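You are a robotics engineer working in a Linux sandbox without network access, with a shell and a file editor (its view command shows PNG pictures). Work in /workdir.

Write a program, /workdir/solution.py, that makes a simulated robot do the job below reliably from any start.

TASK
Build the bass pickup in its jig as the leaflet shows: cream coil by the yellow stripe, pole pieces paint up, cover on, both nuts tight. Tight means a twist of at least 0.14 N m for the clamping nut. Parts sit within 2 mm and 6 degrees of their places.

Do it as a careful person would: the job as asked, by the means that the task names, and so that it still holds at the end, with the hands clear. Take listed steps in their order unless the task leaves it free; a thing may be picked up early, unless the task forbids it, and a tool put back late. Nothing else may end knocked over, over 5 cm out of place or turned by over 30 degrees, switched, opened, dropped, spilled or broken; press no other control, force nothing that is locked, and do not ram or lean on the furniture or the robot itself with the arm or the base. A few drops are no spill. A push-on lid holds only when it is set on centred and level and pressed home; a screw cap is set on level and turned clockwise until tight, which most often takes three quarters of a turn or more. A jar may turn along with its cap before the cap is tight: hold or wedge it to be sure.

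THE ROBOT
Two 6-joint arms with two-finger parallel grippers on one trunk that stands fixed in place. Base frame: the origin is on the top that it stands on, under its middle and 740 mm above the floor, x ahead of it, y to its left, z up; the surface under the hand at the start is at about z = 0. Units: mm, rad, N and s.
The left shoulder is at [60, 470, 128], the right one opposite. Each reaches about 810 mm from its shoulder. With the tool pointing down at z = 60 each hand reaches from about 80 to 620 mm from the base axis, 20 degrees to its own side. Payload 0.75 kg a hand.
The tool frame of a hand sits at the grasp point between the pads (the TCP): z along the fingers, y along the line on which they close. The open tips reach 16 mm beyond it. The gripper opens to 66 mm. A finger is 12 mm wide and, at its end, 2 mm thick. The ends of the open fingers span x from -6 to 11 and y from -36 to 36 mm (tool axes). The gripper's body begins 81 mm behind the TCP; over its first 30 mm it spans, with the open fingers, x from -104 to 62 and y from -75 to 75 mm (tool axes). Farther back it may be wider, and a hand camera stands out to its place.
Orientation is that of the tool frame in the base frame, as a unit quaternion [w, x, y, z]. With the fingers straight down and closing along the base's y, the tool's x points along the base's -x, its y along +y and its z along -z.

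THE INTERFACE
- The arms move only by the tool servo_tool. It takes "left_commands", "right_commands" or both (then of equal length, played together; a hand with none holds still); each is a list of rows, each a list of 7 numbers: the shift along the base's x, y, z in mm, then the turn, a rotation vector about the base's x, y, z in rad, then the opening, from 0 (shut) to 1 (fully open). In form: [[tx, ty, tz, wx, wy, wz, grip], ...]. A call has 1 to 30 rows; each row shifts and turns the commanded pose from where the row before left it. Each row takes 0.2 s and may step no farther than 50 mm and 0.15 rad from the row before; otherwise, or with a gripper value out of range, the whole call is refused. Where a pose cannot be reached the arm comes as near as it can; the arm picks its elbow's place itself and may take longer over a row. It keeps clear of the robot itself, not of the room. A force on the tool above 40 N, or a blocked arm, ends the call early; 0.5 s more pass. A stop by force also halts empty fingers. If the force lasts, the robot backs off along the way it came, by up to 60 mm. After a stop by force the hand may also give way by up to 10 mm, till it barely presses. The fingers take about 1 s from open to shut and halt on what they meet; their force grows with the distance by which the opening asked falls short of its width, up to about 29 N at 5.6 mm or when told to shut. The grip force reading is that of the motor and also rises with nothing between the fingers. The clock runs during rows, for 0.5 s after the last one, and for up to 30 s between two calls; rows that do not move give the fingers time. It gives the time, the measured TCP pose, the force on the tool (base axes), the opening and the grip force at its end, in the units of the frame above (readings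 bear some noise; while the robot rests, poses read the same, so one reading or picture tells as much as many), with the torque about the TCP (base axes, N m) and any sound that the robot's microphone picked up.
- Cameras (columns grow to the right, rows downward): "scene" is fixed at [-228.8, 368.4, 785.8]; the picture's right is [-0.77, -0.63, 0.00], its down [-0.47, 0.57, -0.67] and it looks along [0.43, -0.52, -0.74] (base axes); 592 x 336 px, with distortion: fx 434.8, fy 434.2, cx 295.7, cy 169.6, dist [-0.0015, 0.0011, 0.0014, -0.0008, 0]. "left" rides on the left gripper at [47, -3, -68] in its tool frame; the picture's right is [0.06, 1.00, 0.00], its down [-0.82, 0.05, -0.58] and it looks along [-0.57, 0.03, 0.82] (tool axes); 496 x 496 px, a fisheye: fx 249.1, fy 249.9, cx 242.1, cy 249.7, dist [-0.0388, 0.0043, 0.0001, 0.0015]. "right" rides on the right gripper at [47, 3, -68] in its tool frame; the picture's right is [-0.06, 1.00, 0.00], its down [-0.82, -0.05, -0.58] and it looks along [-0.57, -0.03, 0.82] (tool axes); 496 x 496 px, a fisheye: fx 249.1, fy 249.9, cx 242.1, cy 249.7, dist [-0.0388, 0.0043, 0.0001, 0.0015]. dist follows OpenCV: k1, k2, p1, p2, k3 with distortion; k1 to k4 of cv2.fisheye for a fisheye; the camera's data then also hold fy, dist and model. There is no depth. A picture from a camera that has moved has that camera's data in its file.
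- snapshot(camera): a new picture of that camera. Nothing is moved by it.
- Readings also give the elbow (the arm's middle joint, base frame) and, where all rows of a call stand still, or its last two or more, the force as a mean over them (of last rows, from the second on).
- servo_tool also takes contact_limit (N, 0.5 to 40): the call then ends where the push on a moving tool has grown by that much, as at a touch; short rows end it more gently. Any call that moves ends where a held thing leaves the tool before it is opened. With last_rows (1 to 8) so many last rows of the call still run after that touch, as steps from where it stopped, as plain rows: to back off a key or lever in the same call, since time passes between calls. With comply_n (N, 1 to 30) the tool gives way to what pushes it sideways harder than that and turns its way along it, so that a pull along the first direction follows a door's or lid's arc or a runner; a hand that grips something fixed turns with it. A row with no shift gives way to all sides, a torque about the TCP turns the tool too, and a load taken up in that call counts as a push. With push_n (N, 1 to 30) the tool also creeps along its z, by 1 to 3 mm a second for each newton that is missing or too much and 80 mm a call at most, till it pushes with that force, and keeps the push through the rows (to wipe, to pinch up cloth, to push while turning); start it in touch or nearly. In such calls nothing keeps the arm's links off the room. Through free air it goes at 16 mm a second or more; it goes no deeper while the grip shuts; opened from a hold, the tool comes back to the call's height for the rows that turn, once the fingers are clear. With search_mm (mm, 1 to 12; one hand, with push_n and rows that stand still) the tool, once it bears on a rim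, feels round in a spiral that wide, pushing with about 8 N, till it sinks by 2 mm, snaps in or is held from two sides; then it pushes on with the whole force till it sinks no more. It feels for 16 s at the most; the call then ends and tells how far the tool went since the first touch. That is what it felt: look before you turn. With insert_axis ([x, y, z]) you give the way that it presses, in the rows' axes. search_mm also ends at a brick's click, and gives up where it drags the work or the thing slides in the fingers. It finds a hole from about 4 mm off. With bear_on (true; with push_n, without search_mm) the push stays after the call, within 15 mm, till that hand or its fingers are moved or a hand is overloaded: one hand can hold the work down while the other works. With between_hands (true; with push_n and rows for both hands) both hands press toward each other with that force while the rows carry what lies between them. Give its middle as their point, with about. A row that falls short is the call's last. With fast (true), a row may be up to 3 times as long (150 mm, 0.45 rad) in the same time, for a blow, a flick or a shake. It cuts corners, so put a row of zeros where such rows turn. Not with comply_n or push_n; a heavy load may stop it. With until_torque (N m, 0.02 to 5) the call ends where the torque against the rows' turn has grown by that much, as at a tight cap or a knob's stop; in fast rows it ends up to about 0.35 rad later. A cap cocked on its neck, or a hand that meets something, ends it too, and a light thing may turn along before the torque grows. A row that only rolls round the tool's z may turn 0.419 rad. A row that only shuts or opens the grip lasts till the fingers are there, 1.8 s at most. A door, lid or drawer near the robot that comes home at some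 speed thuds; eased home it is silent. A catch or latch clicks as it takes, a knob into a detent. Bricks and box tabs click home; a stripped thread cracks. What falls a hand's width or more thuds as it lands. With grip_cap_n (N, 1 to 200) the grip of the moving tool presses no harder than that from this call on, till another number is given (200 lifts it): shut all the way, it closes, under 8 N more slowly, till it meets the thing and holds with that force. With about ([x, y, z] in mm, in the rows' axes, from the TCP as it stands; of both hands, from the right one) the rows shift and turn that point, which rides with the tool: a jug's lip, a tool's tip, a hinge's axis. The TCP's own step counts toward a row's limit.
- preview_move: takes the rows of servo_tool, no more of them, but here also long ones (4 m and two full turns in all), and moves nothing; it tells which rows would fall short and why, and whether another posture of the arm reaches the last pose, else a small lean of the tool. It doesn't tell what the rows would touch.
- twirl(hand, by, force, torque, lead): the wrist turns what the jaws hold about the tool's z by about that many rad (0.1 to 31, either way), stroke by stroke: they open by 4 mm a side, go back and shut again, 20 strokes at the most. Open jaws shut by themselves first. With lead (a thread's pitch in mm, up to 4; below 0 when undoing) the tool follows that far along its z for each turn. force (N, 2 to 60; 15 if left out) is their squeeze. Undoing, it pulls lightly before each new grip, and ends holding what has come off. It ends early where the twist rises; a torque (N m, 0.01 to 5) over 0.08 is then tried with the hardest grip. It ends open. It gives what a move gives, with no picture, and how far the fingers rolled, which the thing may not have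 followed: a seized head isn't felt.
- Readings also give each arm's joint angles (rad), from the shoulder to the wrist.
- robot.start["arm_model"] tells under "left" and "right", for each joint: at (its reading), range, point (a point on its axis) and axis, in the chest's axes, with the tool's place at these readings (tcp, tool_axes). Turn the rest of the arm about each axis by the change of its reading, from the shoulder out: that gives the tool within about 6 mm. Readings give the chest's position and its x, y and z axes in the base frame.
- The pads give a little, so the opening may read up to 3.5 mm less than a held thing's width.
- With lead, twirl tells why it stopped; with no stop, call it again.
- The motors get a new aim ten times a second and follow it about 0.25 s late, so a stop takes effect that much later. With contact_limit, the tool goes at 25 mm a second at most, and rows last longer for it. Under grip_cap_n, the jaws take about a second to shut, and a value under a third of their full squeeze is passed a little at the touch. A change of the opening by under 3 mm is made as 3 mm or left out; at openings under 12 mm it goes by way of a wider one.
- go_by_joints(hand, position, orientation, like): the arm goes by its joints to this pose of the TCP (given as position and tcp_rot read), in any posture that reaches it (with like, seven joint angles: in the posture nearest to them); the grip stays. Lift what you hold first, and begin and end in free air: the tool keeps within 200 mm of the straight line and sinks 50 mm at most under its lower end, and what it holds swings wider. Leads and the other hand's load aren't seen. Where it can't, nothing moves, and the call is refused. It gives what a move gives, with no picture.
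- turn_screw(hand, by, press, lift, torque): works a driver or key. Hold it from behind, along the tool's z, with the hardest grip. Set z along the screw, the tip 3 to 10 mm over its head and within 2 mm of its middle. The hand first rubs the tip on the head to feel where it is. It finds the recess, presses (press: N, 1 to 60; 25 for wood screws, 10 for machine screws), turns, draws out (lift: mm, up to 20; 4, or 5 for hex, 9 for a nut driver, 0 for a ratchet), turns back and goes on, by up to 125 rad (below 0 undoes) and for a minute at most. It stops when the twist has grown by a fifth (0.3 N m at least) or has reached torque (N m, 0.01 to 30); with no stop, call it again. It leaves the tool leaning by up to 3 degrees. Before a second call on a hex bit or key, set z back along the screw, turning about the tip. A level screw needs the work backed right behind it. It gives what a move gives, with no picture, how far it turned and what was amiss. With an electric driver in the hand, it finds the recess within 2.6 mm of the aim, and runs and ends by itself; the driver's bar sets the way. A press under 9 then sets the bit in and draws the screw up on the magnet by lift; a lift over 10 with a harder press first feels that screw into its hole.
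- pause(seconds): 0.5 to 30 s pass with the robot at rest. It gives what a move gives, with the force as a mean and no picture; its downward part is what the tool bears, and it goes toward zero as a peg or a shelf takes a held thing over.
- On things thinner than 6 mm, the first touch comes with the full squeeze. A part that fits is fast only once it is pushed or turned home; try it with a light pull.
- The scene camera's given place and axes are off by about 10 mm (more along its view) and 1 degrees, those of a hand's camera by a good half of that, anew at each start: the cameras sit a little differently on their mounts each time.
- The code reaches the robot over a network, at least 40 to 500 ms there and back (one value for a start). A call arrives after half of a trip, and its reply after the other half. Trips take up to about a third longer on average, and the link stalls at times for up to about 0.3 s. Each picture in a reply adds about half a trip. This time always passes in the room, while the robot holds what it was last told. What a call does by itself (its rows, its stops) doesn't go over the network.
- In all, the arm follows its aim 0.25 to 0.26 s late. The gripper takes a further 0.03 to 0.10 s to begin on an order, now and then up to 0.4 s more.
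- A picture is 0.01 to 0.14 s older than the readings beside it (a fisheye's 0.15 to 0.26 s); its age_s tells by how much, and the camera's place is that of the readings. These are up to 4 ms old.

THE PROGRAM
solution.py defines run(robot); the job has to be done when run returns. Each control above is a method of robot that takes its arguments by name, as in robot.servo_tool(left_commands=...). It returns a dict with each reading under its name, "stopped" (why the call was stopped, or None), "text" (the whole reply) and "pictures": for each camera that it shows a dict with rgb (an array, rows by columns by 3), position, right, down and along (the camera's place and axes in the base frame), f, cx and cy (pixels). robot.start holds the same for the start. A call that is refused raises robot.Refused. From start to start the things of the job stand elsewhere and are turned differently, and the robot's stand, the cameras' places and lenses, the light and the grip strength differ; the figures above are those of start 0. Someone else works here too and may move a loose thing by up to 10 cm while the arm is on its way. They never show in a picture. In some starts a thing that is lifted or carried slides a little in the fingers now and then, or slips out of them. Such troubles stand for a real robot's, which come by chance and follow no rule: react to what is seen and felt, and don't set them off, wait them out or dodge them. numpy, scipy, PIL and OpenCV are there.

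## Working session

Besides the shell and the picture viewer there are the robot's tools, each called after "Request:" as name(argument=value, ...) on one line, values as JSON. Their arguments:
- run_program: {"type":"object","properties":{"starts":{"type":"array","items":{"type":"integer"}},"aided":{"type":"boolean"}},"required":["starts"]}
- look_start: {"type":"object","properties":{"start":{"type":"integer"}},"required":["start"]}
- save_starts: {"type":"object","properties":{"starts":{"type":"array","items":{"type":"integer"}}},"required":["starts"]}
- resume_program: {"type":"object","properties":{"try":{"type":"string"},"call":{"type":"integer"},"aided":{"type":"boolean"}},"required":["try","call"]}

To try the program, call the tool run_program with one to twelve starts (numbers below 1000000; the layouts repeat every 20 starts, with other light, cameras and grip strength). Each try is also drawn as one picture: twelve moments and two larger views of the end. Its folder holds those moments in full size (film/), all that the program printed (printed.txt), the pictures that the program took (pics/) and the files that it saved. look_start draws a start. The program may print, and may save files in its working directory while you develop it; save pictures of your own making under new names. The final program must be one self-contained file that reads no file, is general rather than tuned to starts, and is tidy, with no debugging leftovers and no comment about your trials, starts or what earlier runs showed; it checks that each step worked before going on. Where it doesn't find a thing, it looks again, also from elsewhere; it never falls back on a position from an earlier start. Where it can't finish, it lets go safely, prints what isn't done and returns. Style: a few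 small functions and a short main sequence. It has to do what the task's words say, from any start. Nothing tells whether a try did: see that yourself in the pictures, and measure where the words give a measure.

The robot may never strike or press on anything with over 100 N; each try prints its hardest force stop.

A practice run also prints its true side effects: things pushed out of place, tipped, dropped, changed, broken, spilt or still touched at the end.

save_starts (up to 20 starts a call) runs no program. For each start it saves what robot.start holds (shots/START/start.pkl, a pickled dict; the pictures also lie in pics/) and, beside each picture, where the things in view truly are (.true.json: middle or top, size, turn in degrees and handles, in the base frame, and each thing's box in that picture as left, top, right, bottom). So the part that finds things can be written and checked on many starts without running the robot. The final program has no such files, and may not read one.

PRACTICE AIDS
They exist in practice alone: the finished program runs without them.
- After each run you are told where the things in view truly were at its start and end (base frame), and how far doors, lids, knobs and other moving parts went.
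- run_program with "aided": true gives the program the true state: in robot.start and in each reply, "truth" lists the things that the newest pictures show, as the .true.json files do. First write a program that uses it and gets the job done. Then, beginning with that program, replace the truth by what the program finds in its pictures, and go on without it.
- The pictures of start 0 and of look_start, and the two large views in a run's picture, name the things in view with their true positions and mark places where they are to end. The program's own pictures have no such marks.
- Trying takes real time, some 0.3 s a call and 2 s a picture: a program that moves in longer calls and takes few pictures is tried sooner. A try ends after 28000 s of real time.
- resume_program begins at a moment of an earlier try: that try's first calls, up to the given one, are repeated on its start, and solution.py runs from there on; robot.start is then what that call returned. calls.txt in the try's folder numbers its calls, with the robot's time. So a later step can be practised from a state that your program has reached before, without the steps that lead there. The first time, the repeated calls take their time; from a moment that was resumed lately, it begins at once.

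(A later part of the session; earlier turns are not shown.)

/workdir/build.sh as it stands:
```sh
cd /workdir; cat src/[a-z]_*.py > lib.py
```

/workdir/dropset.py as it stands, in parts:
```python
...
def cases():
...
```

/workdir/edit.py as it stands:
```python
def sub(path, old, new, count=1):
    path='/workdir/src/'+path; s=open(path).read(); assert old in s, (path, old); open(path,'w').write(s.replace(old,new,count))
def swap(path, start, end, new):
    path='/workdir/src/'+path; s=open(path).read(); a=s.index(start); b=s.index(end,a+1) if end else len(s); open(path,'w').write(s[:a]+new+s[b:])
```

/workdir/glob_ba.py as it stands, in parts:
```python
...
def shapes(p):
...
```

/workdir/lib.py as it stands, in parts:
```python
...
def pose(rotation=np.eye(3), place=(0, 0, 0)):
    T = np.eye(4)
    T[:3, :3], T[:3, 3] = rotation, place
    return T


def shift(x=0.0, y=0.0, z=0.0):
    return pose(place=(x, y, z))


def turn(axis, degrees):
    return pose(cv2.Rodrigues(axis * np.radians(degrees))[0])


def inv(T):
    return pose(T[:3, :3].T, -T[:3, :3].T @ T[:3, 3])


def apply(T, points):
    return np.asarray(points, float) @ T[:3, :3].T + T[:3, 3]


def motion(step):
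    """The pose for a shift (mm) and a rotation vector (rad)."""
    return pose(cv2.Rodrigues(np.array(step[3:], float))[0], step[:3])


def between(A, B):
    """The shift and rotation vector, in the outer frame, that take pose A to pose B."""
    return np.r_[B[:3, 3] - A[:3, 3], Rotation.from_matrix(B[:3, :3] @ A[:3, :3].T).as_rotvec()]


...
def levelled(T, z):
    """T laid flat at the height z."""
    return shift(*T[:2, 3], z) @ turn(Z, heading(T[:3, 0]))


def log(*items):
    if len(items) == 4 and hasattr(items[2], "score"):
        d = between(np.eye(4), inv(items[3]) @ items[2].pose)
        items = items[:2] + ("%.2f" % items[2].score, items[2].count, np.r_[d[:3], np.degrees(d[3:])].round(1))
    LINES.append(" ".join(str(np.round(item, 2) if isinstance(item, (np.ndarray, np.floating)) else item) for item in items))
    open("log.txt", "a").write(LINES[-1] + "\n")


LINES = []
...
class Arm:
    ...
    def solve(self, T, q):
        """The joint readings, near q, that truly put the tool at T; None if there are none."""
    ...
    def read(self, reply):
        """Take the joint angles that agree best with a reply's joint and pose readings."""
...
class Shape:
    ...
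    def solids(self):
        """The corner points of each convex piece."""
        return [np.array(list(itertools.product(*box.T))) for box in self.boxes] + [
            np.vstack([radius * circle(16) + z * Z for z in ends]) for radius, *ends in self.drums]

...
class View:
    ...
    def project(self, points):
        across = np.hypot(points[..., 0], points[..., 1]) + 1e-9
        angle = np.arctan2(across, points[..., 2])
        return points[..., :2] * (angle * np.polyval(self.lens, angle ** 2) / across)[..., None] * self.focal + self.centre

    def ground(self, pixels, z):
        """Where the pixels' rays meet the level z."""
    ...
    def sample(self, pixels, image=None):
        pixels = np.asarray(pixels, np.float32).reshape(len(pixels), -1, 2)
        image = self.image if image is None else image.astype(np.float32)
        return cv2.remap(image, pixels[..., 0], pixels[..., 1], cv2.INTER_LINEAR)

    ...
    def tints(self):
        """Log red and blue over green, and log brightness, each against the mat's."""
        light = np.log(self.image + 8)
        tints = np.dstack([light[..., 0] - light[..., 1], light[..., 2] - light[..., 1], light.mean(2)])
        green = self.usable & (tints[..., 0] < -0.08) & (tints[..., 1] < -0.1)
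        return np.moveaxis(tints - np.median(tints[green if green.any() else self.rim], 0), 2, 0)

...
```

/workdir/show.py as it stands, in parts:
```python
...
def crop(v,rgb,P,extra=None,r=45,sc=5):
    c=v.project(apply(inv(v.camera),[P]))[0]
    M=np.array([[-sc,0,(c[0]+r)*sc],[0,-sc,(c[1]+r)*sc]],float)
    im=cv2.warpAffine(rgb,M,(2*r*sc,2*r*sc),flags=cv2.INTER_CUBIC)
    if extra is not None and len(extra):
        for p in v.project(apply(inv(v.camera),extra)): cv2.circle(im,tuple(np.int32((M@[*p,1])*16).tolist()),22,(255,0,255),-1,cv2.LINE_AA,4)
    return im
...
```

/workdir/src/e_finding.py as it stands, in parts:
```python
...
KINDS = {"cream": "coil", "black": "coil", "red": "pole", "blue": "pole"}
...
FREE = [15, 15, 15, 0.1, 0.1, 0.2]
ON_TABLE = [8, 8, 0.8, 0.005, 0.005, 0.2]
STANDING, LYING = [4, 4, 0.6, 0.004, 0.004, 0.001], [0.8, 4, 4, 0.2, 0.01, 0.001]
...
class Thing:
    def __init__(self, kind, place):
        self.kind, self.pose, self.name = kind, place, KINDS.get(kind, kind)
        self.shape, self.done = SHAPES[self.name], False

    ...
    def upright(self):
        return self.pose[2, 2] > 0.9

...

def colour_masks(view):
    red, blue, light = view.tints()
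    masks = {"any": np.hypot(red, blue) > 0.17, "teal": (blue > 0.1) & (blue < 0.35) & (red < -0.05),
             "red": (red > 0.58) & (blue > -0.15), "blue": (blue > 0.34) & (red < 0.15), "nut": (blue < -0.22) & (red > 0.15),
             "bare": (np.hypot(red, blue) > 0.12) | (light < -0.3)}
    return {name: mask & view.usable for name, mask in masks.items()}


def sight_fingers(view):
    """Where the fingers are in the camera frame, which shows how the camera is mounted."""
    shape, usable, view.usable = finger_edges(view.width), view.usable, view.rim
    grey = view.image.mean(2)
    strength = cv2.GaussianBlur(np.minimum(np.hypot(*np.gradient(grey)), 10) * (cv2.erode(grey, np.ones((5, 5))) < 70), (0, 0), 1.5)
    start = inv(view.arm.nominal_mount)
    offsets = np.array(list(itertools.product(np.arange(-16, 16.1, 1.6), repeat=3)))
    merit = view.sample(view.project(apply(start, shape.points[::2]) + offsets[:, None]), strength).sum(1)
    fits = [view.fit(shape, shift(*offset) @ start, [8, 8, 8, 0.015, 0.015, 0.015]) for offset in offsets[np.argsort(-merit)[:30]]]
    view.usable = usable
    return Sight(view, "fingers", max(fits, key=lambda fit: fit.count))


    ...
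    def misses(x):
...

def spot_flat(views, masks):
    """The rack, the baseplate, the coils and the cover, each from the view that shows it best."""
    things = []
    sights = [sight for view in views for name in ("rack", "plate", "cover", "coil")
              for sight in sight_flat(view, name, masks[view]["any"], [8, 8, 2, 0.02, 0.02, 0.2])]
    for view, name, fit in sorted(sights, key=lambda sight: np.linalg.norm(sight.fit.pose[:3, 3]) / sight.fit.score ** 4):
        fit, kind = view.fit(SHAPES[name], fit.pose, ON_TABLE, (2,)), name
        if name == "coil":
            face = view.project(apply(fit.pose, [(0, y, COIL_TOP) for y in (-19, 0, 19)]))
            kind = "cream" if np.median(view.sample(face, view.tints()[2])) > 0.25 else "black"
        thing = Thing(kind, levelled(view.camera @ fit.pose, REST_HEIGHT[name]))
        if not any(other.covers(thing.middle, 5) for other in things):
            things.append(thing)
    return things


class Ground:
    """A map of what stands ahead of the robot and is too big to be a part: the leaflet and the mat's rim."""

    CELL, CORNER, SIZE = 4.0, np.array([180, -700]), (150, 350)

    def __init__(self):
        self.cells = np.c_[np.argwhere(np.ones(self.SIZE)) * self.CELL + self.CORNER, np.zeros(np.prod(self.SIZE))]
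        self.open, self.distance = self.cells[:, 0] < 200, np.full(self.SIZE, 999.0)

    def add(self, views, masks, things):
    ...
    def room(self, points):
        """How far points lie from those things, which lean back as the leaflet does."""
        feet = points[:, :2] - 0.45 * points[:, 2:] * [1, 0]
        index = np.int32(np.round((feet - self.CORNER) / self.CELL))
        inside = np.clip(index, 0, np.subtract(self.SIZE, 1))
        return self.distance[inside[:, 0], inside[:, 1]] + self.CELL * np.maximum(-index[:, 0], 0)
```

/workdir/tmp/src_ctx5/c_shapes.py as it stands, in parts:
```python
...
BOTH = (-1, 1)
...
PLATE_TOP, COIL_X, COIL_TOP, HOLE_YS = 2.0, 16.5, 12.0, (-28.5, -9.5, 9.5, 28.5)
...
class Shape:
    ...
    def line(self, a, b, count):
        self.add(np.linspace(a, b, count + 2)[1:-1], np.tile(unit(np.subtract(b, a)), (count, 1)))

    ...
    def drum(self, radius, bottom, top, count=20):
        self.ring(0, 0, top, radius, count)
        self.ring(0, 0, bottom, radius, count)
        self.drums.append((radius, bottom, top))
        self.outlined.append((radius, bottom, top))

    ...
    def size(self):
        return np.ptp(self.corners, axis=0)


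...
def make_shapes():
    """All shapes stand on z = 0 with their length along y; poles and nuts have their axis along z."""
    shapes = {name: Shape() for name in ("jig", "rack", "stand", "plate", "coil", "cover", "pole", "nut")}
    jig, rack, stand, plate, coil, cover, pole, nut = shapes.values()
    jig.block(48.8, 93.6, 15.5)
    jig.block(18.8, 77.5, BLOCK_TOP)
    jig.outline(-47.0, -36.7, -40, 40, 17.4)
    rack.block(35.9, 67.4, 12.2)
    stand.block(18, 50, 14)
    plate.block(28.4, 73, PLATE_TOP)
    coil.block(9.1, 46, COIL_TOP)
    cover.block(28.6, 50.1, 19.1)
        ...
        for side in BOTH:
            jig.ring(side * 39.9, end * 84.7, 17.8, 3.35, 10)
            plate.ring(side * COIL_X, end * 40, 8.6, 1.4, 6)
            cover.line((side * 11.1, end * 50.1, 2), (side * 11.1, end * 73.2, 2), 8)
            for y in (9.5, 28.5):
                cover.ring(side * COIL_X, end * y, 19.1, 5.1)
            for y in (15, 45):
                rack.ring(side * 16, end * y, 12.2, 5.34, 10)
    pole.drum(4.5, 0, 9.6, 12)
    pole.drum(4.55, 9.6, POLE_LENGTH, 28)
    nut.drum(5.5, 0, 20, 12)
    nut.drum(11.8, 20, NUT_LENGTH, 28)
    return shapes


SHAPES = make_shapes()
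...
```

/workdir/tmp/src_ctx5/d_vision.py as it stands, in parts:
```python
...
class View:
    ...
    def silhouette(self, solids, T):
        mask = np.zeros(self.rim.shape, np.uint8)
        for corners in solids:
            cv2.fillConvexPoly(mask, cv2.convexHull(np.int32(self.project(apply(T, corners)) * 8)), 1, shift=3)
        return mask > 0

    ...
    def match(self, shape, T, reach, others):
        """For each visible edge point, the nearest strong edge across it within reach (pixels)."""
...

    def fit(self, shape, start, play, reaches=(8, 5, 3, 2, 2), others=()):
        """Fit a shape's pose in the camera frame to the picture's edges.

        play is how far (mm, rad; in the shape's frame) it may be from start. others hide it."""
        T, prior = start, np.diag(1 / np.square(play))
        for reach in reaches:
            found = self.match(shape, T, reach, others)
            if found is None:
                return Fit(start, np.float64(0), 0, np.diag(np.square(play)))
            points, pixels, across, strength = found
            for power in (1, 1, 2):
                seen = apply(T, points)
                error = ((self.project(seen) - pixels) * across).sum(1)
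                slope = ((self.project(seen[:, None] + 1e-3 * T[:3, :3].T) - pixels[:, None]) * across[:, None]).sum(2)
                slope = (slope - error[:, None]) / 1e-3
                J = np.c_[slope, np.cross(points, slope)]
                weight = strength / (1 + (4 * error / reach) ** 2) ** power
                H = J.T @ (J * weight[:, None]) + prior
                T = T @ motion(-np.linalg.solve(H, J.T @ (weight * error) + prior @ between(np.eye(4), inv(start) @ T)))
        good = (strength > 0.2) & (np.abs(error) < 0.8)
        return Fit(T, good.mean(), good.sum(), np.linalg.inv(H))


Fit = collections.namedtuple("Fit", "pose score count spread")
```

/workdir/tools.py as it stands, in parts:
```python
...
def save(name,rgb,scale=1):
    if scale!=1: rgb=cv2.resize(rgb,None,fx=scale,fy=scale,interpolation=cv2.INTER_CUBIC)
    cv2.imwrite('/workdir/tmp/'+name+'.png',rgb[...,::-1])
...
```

View /workdir/tmp/s.png

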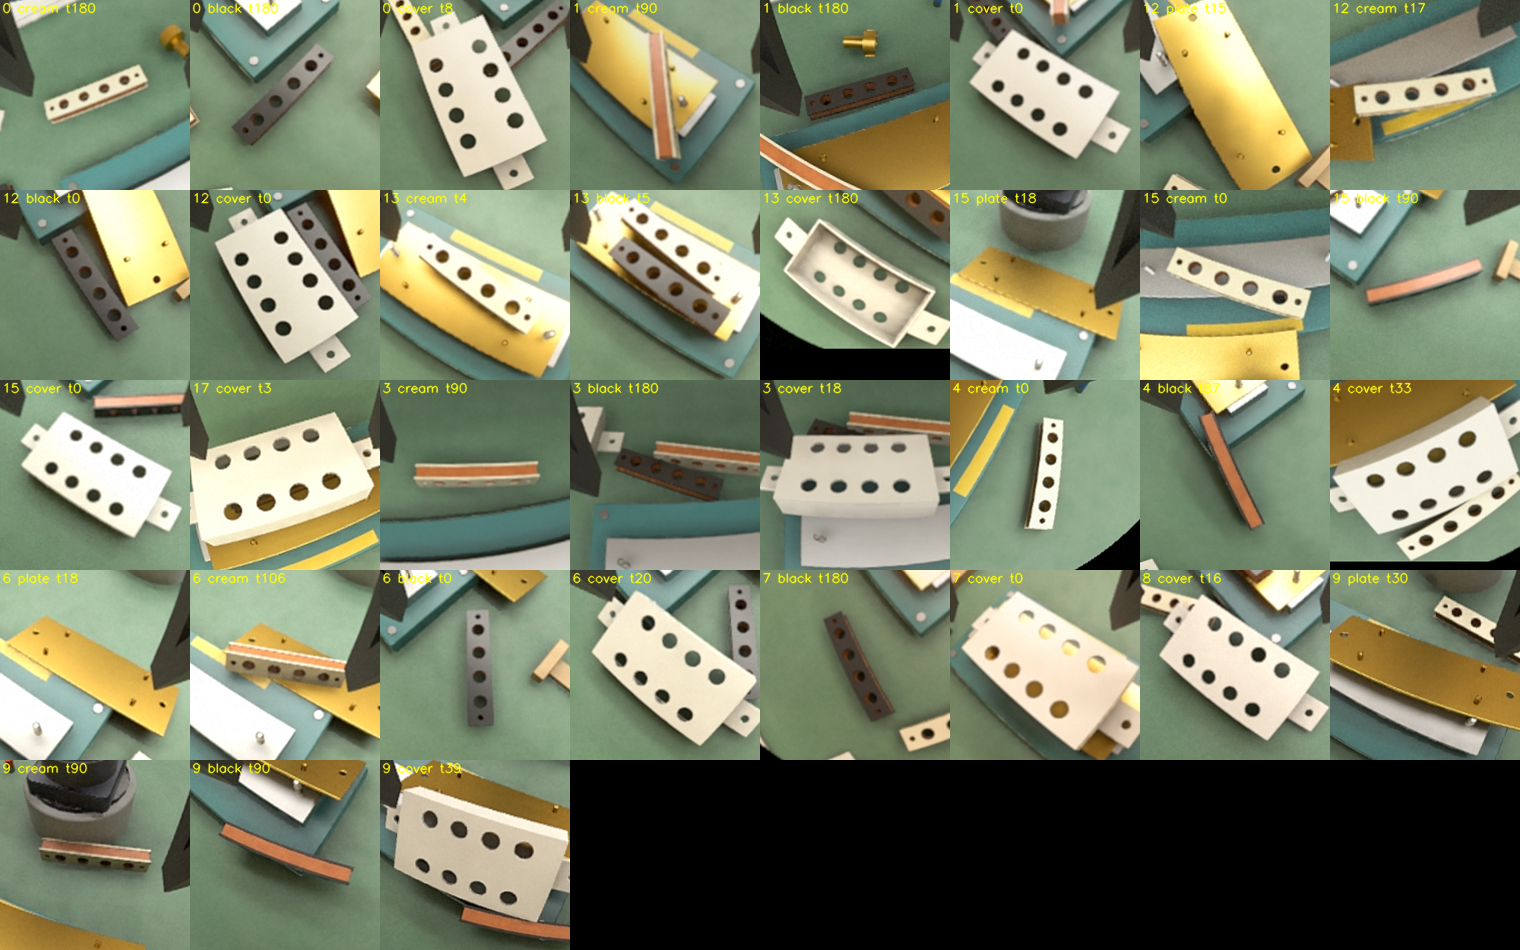

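```bash
cd /workdir && cat > t.py <<'EOF'
from edit import *
sub('c_shapes.py','''"coil", "cover", "pole", "nut")}
    jig, rack, stand, plate, coil, cover, pole, nut = shapes.values()''','''"coil", "coil on edge", "cover", "pole", "nut")}
    jig, rack, stand, plate, coil, on_edge, cover, pole, nut = shapes.values()''')
sub('c_shapes.py','''    pole.drum(4.5, 0''','''    on_edge.boxes.append(np.array([[-6, -46, 0], [6, 46, 18.2]]))
    for side in BOTH:
        T = shift(z=9.1) @ turn(Y, 90 * side) @ shift(z=-COIL_TOP / 2)
        on_edge.add(apply(T, coil.points), coil.tangents @ T[:3, :3].T)
        on_edge.line((4.5 * side, -44, 18.2), (4.5 * side, 44, 18.2), 20)
    pole.drum(4.5, 0''')
sub('e_finding.py','''    def __init__(self, kind, place):
        self.kind, self.pose, self.name = kind, place, KINDS.get(kind, kind)''','''    def __init__(self, kind, place, name=None):
        self.kind, self.pose, self.name = kind, place, name or KINDS.get(kind, kind)''')
sub('e_finding.py','return self.pose[2, 2] > 0.9','return self.pose[2, 2] > 0.7 and self.name != "coil on edge"')
swap('e_finding.py','def colour_masks','def sight_fingers','''def colour_masks(view):
    red, blue, light = view.tints()
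    grey = (red > 0.14) & (red < 0.4) & (blue > -0.06)
    masks = {"any": np.hypot(red, blue) > 0.17, "teal": (blue > 0.1) & (blue < 0.35) & (red < -0.05),
             "red": (red > 0.58) & (blue > -0.15), "blue": (blue > 0.34) & (red < 0.15), "nut": (blue < -0.22) & (red > 0.15),
             "bare": (np.hypot(red, blue) > 0.12) | (light < -0.3), "copper": (red > 0.55) & (blue < -0.05) & (blue > -0.5),
             "rack": (red > 0.35) & (red < 0.52) & (blue > -0.25) & (blue < 0) & (light > -0.1),
             "plate": (red > 0.14) & ((blue < -0.25) | (light > 0.6)), "cover": grey & (light > 0),
             "cream": grey & (light > 0), "black": grey & (light < 0)}
    return {name: mask & view.usable for name, mask in masks.items()}


''')
swap('e_finding.py','def spot_flat','class Ground','''def cover_paint(views, paints, name, ground):
    """Poses of a flat thing, the best first, at which it fills a patch of its paint in all views. Found by random descent."""
    low, high = SHAPES[name].boxes[0]
    half, random = (high - low) / 2, np.random.default_rng(0)
    grid = np.array(list(itertools.product((-1, 0, 1), np.linspace(-1, 1, 7), [0])))
    rim = grid[np.abs(grid).max(1) == 1]
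    probes = np.vstack([grid * (half - 3), rim * half + 6 * np.trunc(rim)])
    weights = np.r_[np.ones(len(grid)) / len(grid), -np.ones(len(rim)) / len(rim)]
    maps = {view: cv2.GaussianBlur(np.float32(2.0 * paints[view] - view.usable), (0, 0), 1.5) for view in views}
    seeds = np.vstack([view.ground(np.argwhere(paints[view][::3, ::3])[:, ::-1] * 3, 15) for view in views])
    seeds = seeds[(ground.room(seeds) > 0) & (np.hypot(seeds[:, 0] - 250, 0.7 * seeds[:, 1]) < 360)]
    cells = np.unique(np.round(seeds / 15), axis=0, return_index=True)[1]
    if len(cells) == 0:
        return []
    states = np.c_[seeds[random.choice(cells, 120)], random.uniform(0, 180, 120), np.zeros((120, 2))]
    for step in range(24):
        spread = np.array([20, 20, 8, 40, 5, 8]) * 0.88 ** step
        tries = states[:, None] + spread * random.normal(size=(len(states), 24, 6)) * (np.arange(24) > 0)[:, None]
        tries = np.clip(tries.reshape(-1, 6), [-999, -999, half[2], -999, -30, -45], [999, 999, 60, 999, 30, 45])
        turns = Rotation.from_euler("ZXY", tries[:, 3:], degrees=True).as_matrix()
        points = tries[:, None, :3] + probes @ turns.transpose(0, 2, 1)
        scores = np.mean([view.sample(view.project(apply(inv(view.camera), points)), maps[view]) for view in views], 0) @ weights
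        scores -= 0.001 * np.abs(tries[:, 4:]).sum(1)
        best = scores.reshape(-1, 24).argmax(1) + 24 * np.arange(len(states))
        best = best[np.argsort(-scores[best])][:max(len(best) * 4 // 5, 30)]
        states = tries[best]
    fresh = [all(np.linalg.norm(state[:2] - other[:2]) > 6 for other in states[:index]) for index, state in enumerate(states)]
    return [pose(turns[index], tries[index, :3]) for index in best[fresh][:4]]


def fit_views(views, shape, starts, others):
    """Fit a pose to the three views that show it best. Gives how well all of them agree with it, and the pose."""
    def shown(view):
        points = apply(inv(view.camera) @ starts[0], shape.points)
        return view.sample(view.project(points), view.usable).mean() ** 2 / np.linalg.norm(points.mean(0))

    def fit(view, place, play, reaches):
        to_camera = inv(view.camera)
        return view.fit(shape, to_camera @ place, play, reaches, [(other.shape, to_camera @ other.pose) for other in others])

    views, choices = sorted(views, key=shown, reverse=True)[:3], []
    for view in views:
        place = view.camera @ max((fit(view, start, ASKEW, (8, 5, 3, 2, 2)) for start in starts), key=lambda fit: fit.count).pose
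        fits = [fit(other, place, [1, 1, 1, 0.01, 0.01, 0.01], (4, 2, 2)) for other in views]
        choices.append((np.mean([fit.score * (fit.count > 25) for fit in fits]), place))
    return max(choices, key=lambda choice: choice[0])


def spot_flat(views, masks, kind, ground, known):
    """The rack, the baseplate, a coil or the cover, however it lies: a list of one, or of none."""
    name, choices = KINDS.get(kind, kind), []
    paints = {view: masks[view][kind] | masks[view]["copper"] & (name == "coil") for view in views}
    for middle in cover_paint(views, paints, name, ground):
        for form, paint in [(name, kind)] + [("coil on edge", "copper")] * (name == "coil"):
            shape, others = SHAPES[form], [thing for thing in known if thing.done and thing.name != "stand"]
            flat = levelled(middle, middle[2, 3])
            starts = [T @ shift(z=-shape.size[2] / 2) for T in [middle, flat] + [middle @ turn(Y, 20 * way) for way in BOTH]]
            score, place = fit_views(views, shape, starts, others)
            face = apply(place, [(0, y, shape.size[2]) for y in (-19, 0, 19)])
            painted = np.mean([view.sample(view.project(apply(inv(view.camera), face)), masks[view][paint]).mean() > 0.5 for view in views])
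            log("   flat", kind, form, score, painted, place[:3, 3])
            if score > 0.6 and painted > 0.2:
                choices.append((score, Thing(kind, place, form)))
    return [thing for _, thing in sorted(choices, key=lambda choice: -choice[0])[:1]]


''')
sub('e_finding.py','ON_TABLE = [8, 8, 0.8, 0.005, 0.005, 0.2]','ON_TABLE, ASKEW = [8, 8, 0.8, 0.005, 0.005, 0.2], [8, 8, 4, 0.08, 0.12, 0.2]')
EOF
python t.py; sh build.sh; cat > flat_test.py <<'EOF'
from dropset import *
import time
lib.log=lambda *a: LINES.append(a)
ims=[]
for k,(run,kind,b,views,es,point,t) in enumerate(c for c in cases() if c[1]!='nut'):
    if len(sys.argv)>1 and f'{run[9:]}{kind}' not in sys.argv[1:]: continue
    t0=time.time(); masks={v:colour_masks(v) for v in views}; LINES.clear()
    f=spot_flat(views,masks,kind,b.ground,b.things)
    off=np.array([b.jig.pose[0,3]-round((b.jig.pose[0,3]-13)/50)*50-13,b.jig.pose[1,3]-round(b.jig.pose[1,3]/50)*50,0])
    P=np.array(t['centre'])+off
    s=' '.join(f"{l[3]:.2f}/{l[4]:.1f}" for l in LINES)
    if f: th=f[0]; c=apply(th.pose,[0,0,4.3 if kind=='plate' else th.shape.size[2]/2]); print(run[9:],kind,th.name[-4:],(c-P).round(1),'tilt',round(np.degrees(np.arccos(th.pose[2,2]))),t.get('tilt',0),'|',s,f'{time.time()-t0:.1f}s')
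    else: print(run[9:],kind,'NONE',t.get('tilt',0),'|',s)
EOF
export OMP_NUM_THREADS=1; python flat_test.py
```

```text
0 cream coil [0.5 1.2 1.1] tilt 9 180 | 0.98/1.0 0.61/0.0 0.28/1.0 0.23/0.0 0.22/1.0 0.37/0.0 0.43/1.0 0.30/0.0 1.0s
0 black coil [-0.6 -0.1 -0.2] tilt 1 180 | 0.91/1.0 0.48/0.0 0.33/0.0 0.32/0.0 0.32/0.5 0.24/0.0 0.31/0.0 0.21/0.0 1.1s
0 cover over [-0.2  0.5 -0.2] tilt 8 8 | 0.98/1.0 0.54/1.0 0.53/1.0 0.38/1.0 0.7s
1 cream NONE 90 | 0.39/0.0 0.59/1.0 0.39/0.0 0.50/1.0 0.31/0.0 0.46/1.0 0.36/0.8 0.61/0.0
1 black coil [ 0.1 -1.5  0.6] tilt 4 180 | 0.82/1.0 0.39/0.0 0.35/0.0 0.36/0.0 0.50/0.0 0.72/0.5 0.44/0.0 0.65/0.5 1.1s
1 cover over [ 0.1 -0.6 -0.3] tilt 1 0 | 1.00/1.0 0.54/1.0 0.50/1.0 0.40/1.0 0.8s
12 plate late [ 0.8 -1.1 -1.2] tilt 15 15 | 0.91/1.0 0.43/1.0 0.44/1.0 0.35/1.0 0.7s
12 cream coil [0.8 0.5 0.2] tilt 16 17 | 1.00/1.0 0.31/0.0 0.33/0.8 0.37/0.0 0.66/1.0 0.38/0.0 0.20/1.0 0.22/0.0 1.0s
12 black coil [ 2.1 -0.5  1.8] tilt 5 0 | 0.90/1.0 0.35/0.0 0.72/1.0 0.45/0.0 0.30/0.8 0.35/0.0 0.32/0.0 0.42/0.0 1.0s
12 cover over [ 0.9 -0.8  0.3] tilt 0 0 | 0.99/1.0 0.99/1.0 0.55/1.0 0.55/1.0 0.7s
13 cream coil [-0.3 -0.4  0.5] tilt 4 4 | 0.96/1.0 0.43/0.0 0.39/0.0 0.31/0.0 0.62/1.0 0.32/0.0 0.29/0.2 0.30/0.0 1.0s
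13 black coil [-0.5 -0.7 -0.4] tilt 5 5 | 0.95/1.0 0.39/0.0 0.19/0.8 0.00/0.0 0.17/0.8 0.25/0.0 0.16/0.8 0.26/0.0 1.0s
13 cover NONE 180 | 0.47/1.0 0.38/0.8 0.36/1.0 0.40/0.8
15 plate late [-0.7 -0.3 -0.2] tilt 19 18 | 0.90/1.0 0.48/1.0 0.25/1.0 0.40/0.8 0.6s
15 cream NONE 0 | 0.29/1.0 0.49/0.0 0.33/1.0 0.29/0.0 0.39/1.0 0.45/0.0 0.30/1.0 0.37/0.0
15 black NONE 90 | 0.41/0.2 0.51/0.8 0.43/0.2 0.44/0.8 0.09/0.8 0.19/0.0 0.23/0.8 0.22/0.0
15 cover over [-1.2 -0.4  0.3] tilt 1 0 | 0.98/1.0 0.52/1.0 0.51/1.0 0.32/0.8 0.7s
17 cover over [-0.2  1.1  0.3] tilt 3 3 | 0.90/1.0 0.85/1.0 0.46/1.0 0.48/1.0 0.7s
3 cream edge [0.2 1.6 5.6] tilt 3 90 | 0.48/0.0 0.71/1.0 0.25/1.0 0.30/0.0 0.23/1.0 0.40/0.0 0.31/1.0 0.27/0.0 1.0s
3 black coil [-0.1 -1.   1.3] tilt 2 180 | 0.83/1.0 0.34/0.0 0.28/0.5 0.38/0.0 0.26/0.8 0.29/0.0 0.11/0.5 0.13/0.0 1.0s
3 cover NONE 18 | 0.19/1.0 0.37/1.0 0.48/1.0 0.37/1.0
4 cream coil [0.4 1.5 1.7] tilt 1 0 | 1.00/1.0 0.52/0.0 0.60/0.5 0.55/0.0 0.60/0.5 0.54/0.0 0.60/0.5 0.54/0.0 0.9s
4 black edge [ 2.3  4.2 -4.6] tilt 17 87 | 0.44/0.0 0.65/1.0 0.42/0.0 0.56/1.0 0.25/0.5 0.33/0.0 0.23/0.5 0.28/0.0 0.9s
4 cover over [-0.3  0.6 -0.3] tilt 33 33 | 0.96/1.0 0.60/1.0 0.20/1.0 0.20/1.0 0.7s
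6 plate late [-1.  -2.   0.2] tilt 19 18 | 0.78/0.8 0.93/0.8 0.26/1.0 0.45/0.8 0.6s
6 cream NONE 106 | 0.28/1.0 0.30/0.0 0.27/1.0 0.25/0.0 0.00/1.0 0.43/0.0 0.27/0.8 0.37/0.0
6 black coil [ 0.  -1.2  0.8] tilt 12 0 | 0.85/1.0 0.47/0.0 0.32/0.5 0.44/0.0 0.39/0.0 0.37/0.0 0.40/0.8 0.39/0.0 1.0s
6 cover over [-0.9  0.7  0.4] tilt 20 20 | 0.81/1.0 0.44/1.0 0.40/1.0 0.25/0.8 0.7s
7 black coil [-0.4  1.  -0.4] tilt 4 180 | 0.86/1.0 0.59/0.0 0.10/0.0 0.18/0.0 0.00/0.0 0.00/0.0 0.13/0.2 0.28/0.0 0.9s
7 cover over [ 0.  -0.7 -0.4] tilt 1 0 | 0.95/1.0 0.26/1.0 0.20/1.0 0.15/1.0 0.6s
8 cover over [ 0.  -0.9 -0.4] tilt 16 16 | 0.95/1.0 0.55/1.0 0.50/1.0 0.29/1.0 0.7s
9 plate late [-0.5  0.2 -0.1] tilt 31 30 | 0.94/1.0 0.41/1.0 0.55/1.0 0.56/1.0 0.6s
9 cream coil [329.5  18.6   2. ] tilt 31 90 | 0.48/0.8 0.66/0.5 0.97/0.8 0.70/0.0 0.50/0.8 0.74/0.0 0.68/0.8 0.72/0.0 1.0s
9 black NONE 90 | 0.77/0.0 0.51/1.0 0.16/0.8 0.23/0.0 0.23/0.8 0.25/0.0 0.24/0.8 0.26/0.0
9 cover over [ 0.2 -0.3  0. ] tilt 39 39 | 0.80/1.0 0.30/1.0 0.45/1.0 0.40/1.0 0.7s
```

```bash
cd /workdir && cat > t.py <<'EOF'
from edit import *
swap('d_vision.py','    def fit(self','Fit = coll','''    def misses(self, T, points, pixels, across, strength):
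        """How far matched edge points miss their edges, how that changes with the pose, and how sure each match is."""
        seen = apply(T, points)
        error = ((self.project(seen) - pixels) * across).sum(1)
        slope = ((self.project(seen[:, None] + 1e-3 * T[:3, :3].T) - pixels[:, None]) * across[:, None]).sum(2)
        slope = (slope - error[:, None]) / 1e-3
        return error, np.c_[slope, np.cross(points, slope)], strength

    def fit(self, shape, start, play, reaches=(8, 5, 3, 2, 2), others=(), partners=()):
        """Fit a shape's pose in the camera frame to the edges in this picture and in those of the partner views.

        play is how far (mm, rad; in the shape's frame) it may be from start. others hide it."""
        T, prior = start, np.diag(1 / np.square(play))
        frames = {view: inv(view.camera) @ self.camera for view in (self, *partners)}
        for reach in reaches:
            matches = {view: view.match(shape, frame @ T, reach, [(other, frame @ place) for other, place in others])
                       for view, frame in frames.items()}
            if matches[self] is None:
                return Fit(start, np.float64(0), 0, np.diag(np.square(play)))
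            for power in (1, 1, 2):
                error, J, strength = map(np.concatenate, zip(*(view.misses(frames[view] @ T, *found)
                                                               for view, found in matches.items() if found)))
                weight = strength / (1 + (4 * error / reach) ** 2) ** power
                H = J.T @ (J * weight[:, None]) + prior
                T = T @ motion(-np.linalg.solve(H, J.T @ (weight * error) + prior @ between(np.eye(4), inv(start) @ T)))
        good = (strength > 0.2) & (np.abs(error) < 0.8)
        return Fit(T, good.mean(), good.sum(), np.linalg.inv(H))


''')
swap('e_finding.py','def fit_views','def spot_flat','''def fit_views(views, shape, starts, others):
    """Fit a pose to the four views that show it best. Gives how well they agree with it, and the pose."""
    def shown(view):
        points = apply(inv(view.camera) @ starts[0], shape.points)
        return view.sample(view.project(points), view.usable).mean() ** 2 / np.linalg.norm(points.mean(0))

    def fit(view, place, *options, partners=()):
        to_camera = inv(view.camera)
        return view.fit(shape, to_camera @ place, *options, [(other.shape, to_camera @ other.pose) for other in others], partners)

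    views = sorted(views, key=shown, reverse=True)[:4]
    best = max((fit(views[0], start, ASKEW, (8, 5, 4, 3), partners=views[1:]) for start in starts), key=lambda fit: fit.count)
    place = views[0].camera @ best.pose
    fits = [fit(view, place, [1, 1, 1, 0.01, 0.01, 0.01], (4, 2, 2)) for view in views]
    return np.mean(sorted(fit.score * (fit.count > 25) for fit in fits)[-3:]), place


''')
sub('e_finding.py','''"cream": grey & (light > 0),''','''"cream": grey & (light > 0) & ((blue < 0.14) | (light > 0.75)),''')
sub('e_finding.py','def cover_paint(views, paints, name, ground):','def cover_paint(views, paints, name, ground, known):')
sub('e_finding.py','''    maps = {view: cv2.GaussianBlur(np.float32(2.0 * paints[view] - view.usable), (0, 0), 1.5) for view in views}
''','''    solids = [apply(thing.pose, corners) for thing in known for corners in thing.shape.solids()[thing.name == "jig":]]
    maps = {view: cv2.GaussianBlur(paints[view] * (2 - 0.7 * view.silhouette(solids, inv(view.camera))) - view.usable, (0, 0), 1.5)
            for view in views}
''')
sub('e_finding.py','cover_paint(views, paints, name, ground):\n        for','cover_paint(views, paints, name, ground, known):\n        for')
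sub('e_finding.py','''[thing for thing in known if thing.done and thing.name != "stand"]''','''[thing for thing in known if thing.name != "stand"]''')
EOF
python t.py; sh build.sh; python - <<'EOF'
s=open('/workdir/flat_test.py').read()
s+='''    if len(sys.argv)>1:
        l=max((l for l in LINES if l[4]>.2),key=lambda l:l[3]); T=l[6]
        for v,e in zip(views,es): ims.append(crop(v,gam(e['pic']['rgb'],.8),P,shown(v,SHAPES[l[2]],T),r=90,sc=2))
if ims: save('s',grid(ims,4))
'''
open('/workdir/flat_test.py','w').write(s)
s=open('/workdir/src/e_finding.py').read().replace('painted, place[:3, 3])','painted, place[:3, 3], place)'); open('/workdir/src/e_finding.py','w').write(s)
EOF
sh build.sh; export OMP_NUM_THREADS=1; python flat_test.py | cut -c1-130; python flat_test.py 1cream 15black 3cream 9black > /dev/null
```

```text
0 cream coil [0.2 1.1 0.1] tilt 2 180 | 1.00/1.0 0.49/0.0 0.50/1.0 0.50/0.2 0.00/0.5 0.25/0.0 0.75/0.5 0.00/0.0 1.2s
0 black coil [-0.5  0.1 -0.6] tilt 0 180 | 0.93/1.0 0.43/0.0 0.59/1.0 0.34/0.0 0.00/0.5 0.24/0.0 0.00/0.5 0.16/0.0 1.2s
0 cover over [-0.   0.  -0.7] tilt 8 8 | 0.99/1.0 0.55/1.0 0.57/1.0 0.7s
1 cream edge [ 0.4 -0.2  1.1] tilt 3 90 | 0.50/0.2 0.66/1.0 0.24/0.0 0.40/1.0 0.29/0.0 0.50/1.0 0.32/0.2 0.52/0.8 1.3s
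1 black coil [ 0.5 -1.1 -0.1] tilt 5 180 | 0.88/1.0 0.43/0.0 0.39/0.2 0.43/0.0 0.17/0.2 0.46/0.2 0.51/0.0 0.83/0.5 1.3s
1 cover over [ 0.2 -0.6 -0.3] tilt 0 0 | 1.00/1.0 0.55/1.0 0.52/1.0 0.23/1.0 0.9s
12 plate late [ 0.8 -0.6 -0.5] tilt 15 15 | 0.92/1.0 0.49/1.0 0.52/1.0 0.50/1.0 0.8s
12 cream coil [ 0.7  0.4 -0.2] tilt 16 17 | 1.00/1.0 0.37/0.0 0.34/0.8 0.36/0.0 0.38/0.5 0.30/0.0 0.23/0.0 0.19/0.0 1.3s
12 black coil [ 2.1 -0.6  0.3] tilt 3 0 | 0.93/1.0 0.54/0.0 0.07/0.0 0.18/0.0 0.31/0.0 0.34/0.0 0.14/0.2 0.32/0.0 1.2s
12 cover over [ 1.4 -0.9 -0.3] tilt 0 0 | 0.99/1.0 0.99/1.0 0.24/1.0 0.55/1.0 0.8s
13 cream coil [-0.5 -0.4  0.5] tilt 4 4 | 0.96/0.2 0.43/0.0 0.32/0.0 0.27/0.0 0.00/0.5 0.00/0.0 0.24/0.5 0.25/0.0 1.0s
13 black coil [-0.8 -0.8  0.3] tilt 6 5 | 0.95/1.0 0.39/0.0 0.16/0.8 0.30/0.0 0.07/0.8 0.27/0.0 0.23/0.8 0.30/0.0 1.2s
13 cover NONE 180 | 0.41/1.0 0.37/0.8 0.39/1.0 0.32/0.5
15 plate late [ 0.8 -0.4 -0.1] tilt 15 18 | 0.72/1.0 0.50/1.0 0.40/1.0 0.43/1.0 0.7s
15 cream coil [-0.4 -0.2  1. ] tilt 1 0 | 1.00/1.0 0.31/0.0 0.67/1.0 0.35/0.0 0.41/0.5 0.26/0.0 0.25/0.8 0.25/0.2 1.3s
15 black NONE 90 | 0.37/0.0 0.58/0.8 0.15/0.8 0.23/0.0 0.15/0.8 0.26/0.0 0.21/0.8 0.20/0.0
15 cover over [-1.  -0.3  0.1] tilt 0 0 | 0.98/1.0 0.53/1.0 0.54/1.0 0.47/1.0 0.8s
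17 cover NONE 3 | 0.53/1.0 0.21/1.0 0.28/1.0 0.23/1.0
3 cream edge [-0.6  0.1  2.3] tilt 2 90 | 0.46/0.2 0.78/1.0 0.42/0.2 0.49/0.0 0.66/0.2 0.46/0.0 0.56/0.8 0.17/0.0 1.2s
3 black coil [ 0.7 -0.6 -0.4] tilt 3 180 | 0.84/1.0 0.36/0.0 0.35/0.5 0.42/0.0 0.00/0.8 0.06/0.0 0.00/0.8 0.10/0.0 1.3s
3 cover over [ 0.2 -0.2  0.3] tilt 18 18 | 0.51/1.0 0.52/1.0 0.91/1.0 0.39/1.0 0.9s
4 cream coil [0.1 1.4 1.1] tilt 1 0 | 1.00/0.5 0.51/0.0 0.67/0.5 0.41/0.0 0.33/0.2 0.33/0.0 0.79/0.5 0.32/0.0 1.3s
4 black NONE 87 | 0.51/0.0 0.55/1.0 0.07/0.2 0.25/0.0 0.19/0.5 0.25/0.0 0.20/0.5 0.25/0.0
4 cover over [-0.3  0.8 -0.3] tilt 33 33 | 0.97/1.0 0.27/1.0 0.59/1.0 0.20/0.8 0.9s
6 plate NONE 18 | 0.53/1.0 0.38/1.0 0.59/0.8 0.35/1.0
6 cream NONE 106 | 0.30/0.2 0.37/0.0 0.39/0.2 0.53/0.2 0.42/0.2 0.55/0.8 0.38/0.0 0.54/0.5
6 black coil [-1.1 -0.3  0. ] tilt 1 0 | 0.93/1.0 0.43/0.0 0.43/0.0 0.36/0.0 0.21/0.8 0.36/0.0 0.19/0.5 0.22/0.0 1.2s
6 cover over [-1.   0.6  0.5] tilt 20 20 | 0.81/1.0 0.44/1.0 0.44/1.0 0.35/0.2 0.9s
7 black coil [ 0.1  0.6 -1.8] tilt 1 180 | 0.90/1.0 0.58/0.0 0.00/0.0 0.06/0.0 0.14/0.2 0.25/0.0 0.12/0.2 0.26/0.0 1.2s
7 cover NONE 0 | 0.40/1.0 0.41/1.0 0.23/0.8 0.31/0.8
8 cover over [-0.1 -1.  -0.4] tilt 16 16 | 0.95/1.0 0.52/1.0 0.58/1.0 0.21/1.0 0.9s
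9 plate late [ 1.   0.1 -4.9] tilt 31 30 | 0.48/1.0 0.52/1.0 0.77/1.0 0.30/1.0 0.7s
9 cream edge [-0.3  0.1  7.3] tilt 15 90 | 0.64/1.0 0.77/0.5 0.47/0.0 0.63/0.5 0.19/0.8 0.24/0.0 0.67/0.0 0.63/0.0 1.2s
9 black NONE 90 | 0.41/0.0 0.57/1.0 0.25/0.8 0.23/0.0 0.15/0.8 0.26/0.0 0.24/0.8 0.27/0.0
9 cover over [ 0.2 -0.3  0.4] tilt 39 39 | 0.83/1.0 0.34/1.0 0.19/1.0 0.22/0.8 0.8s
```

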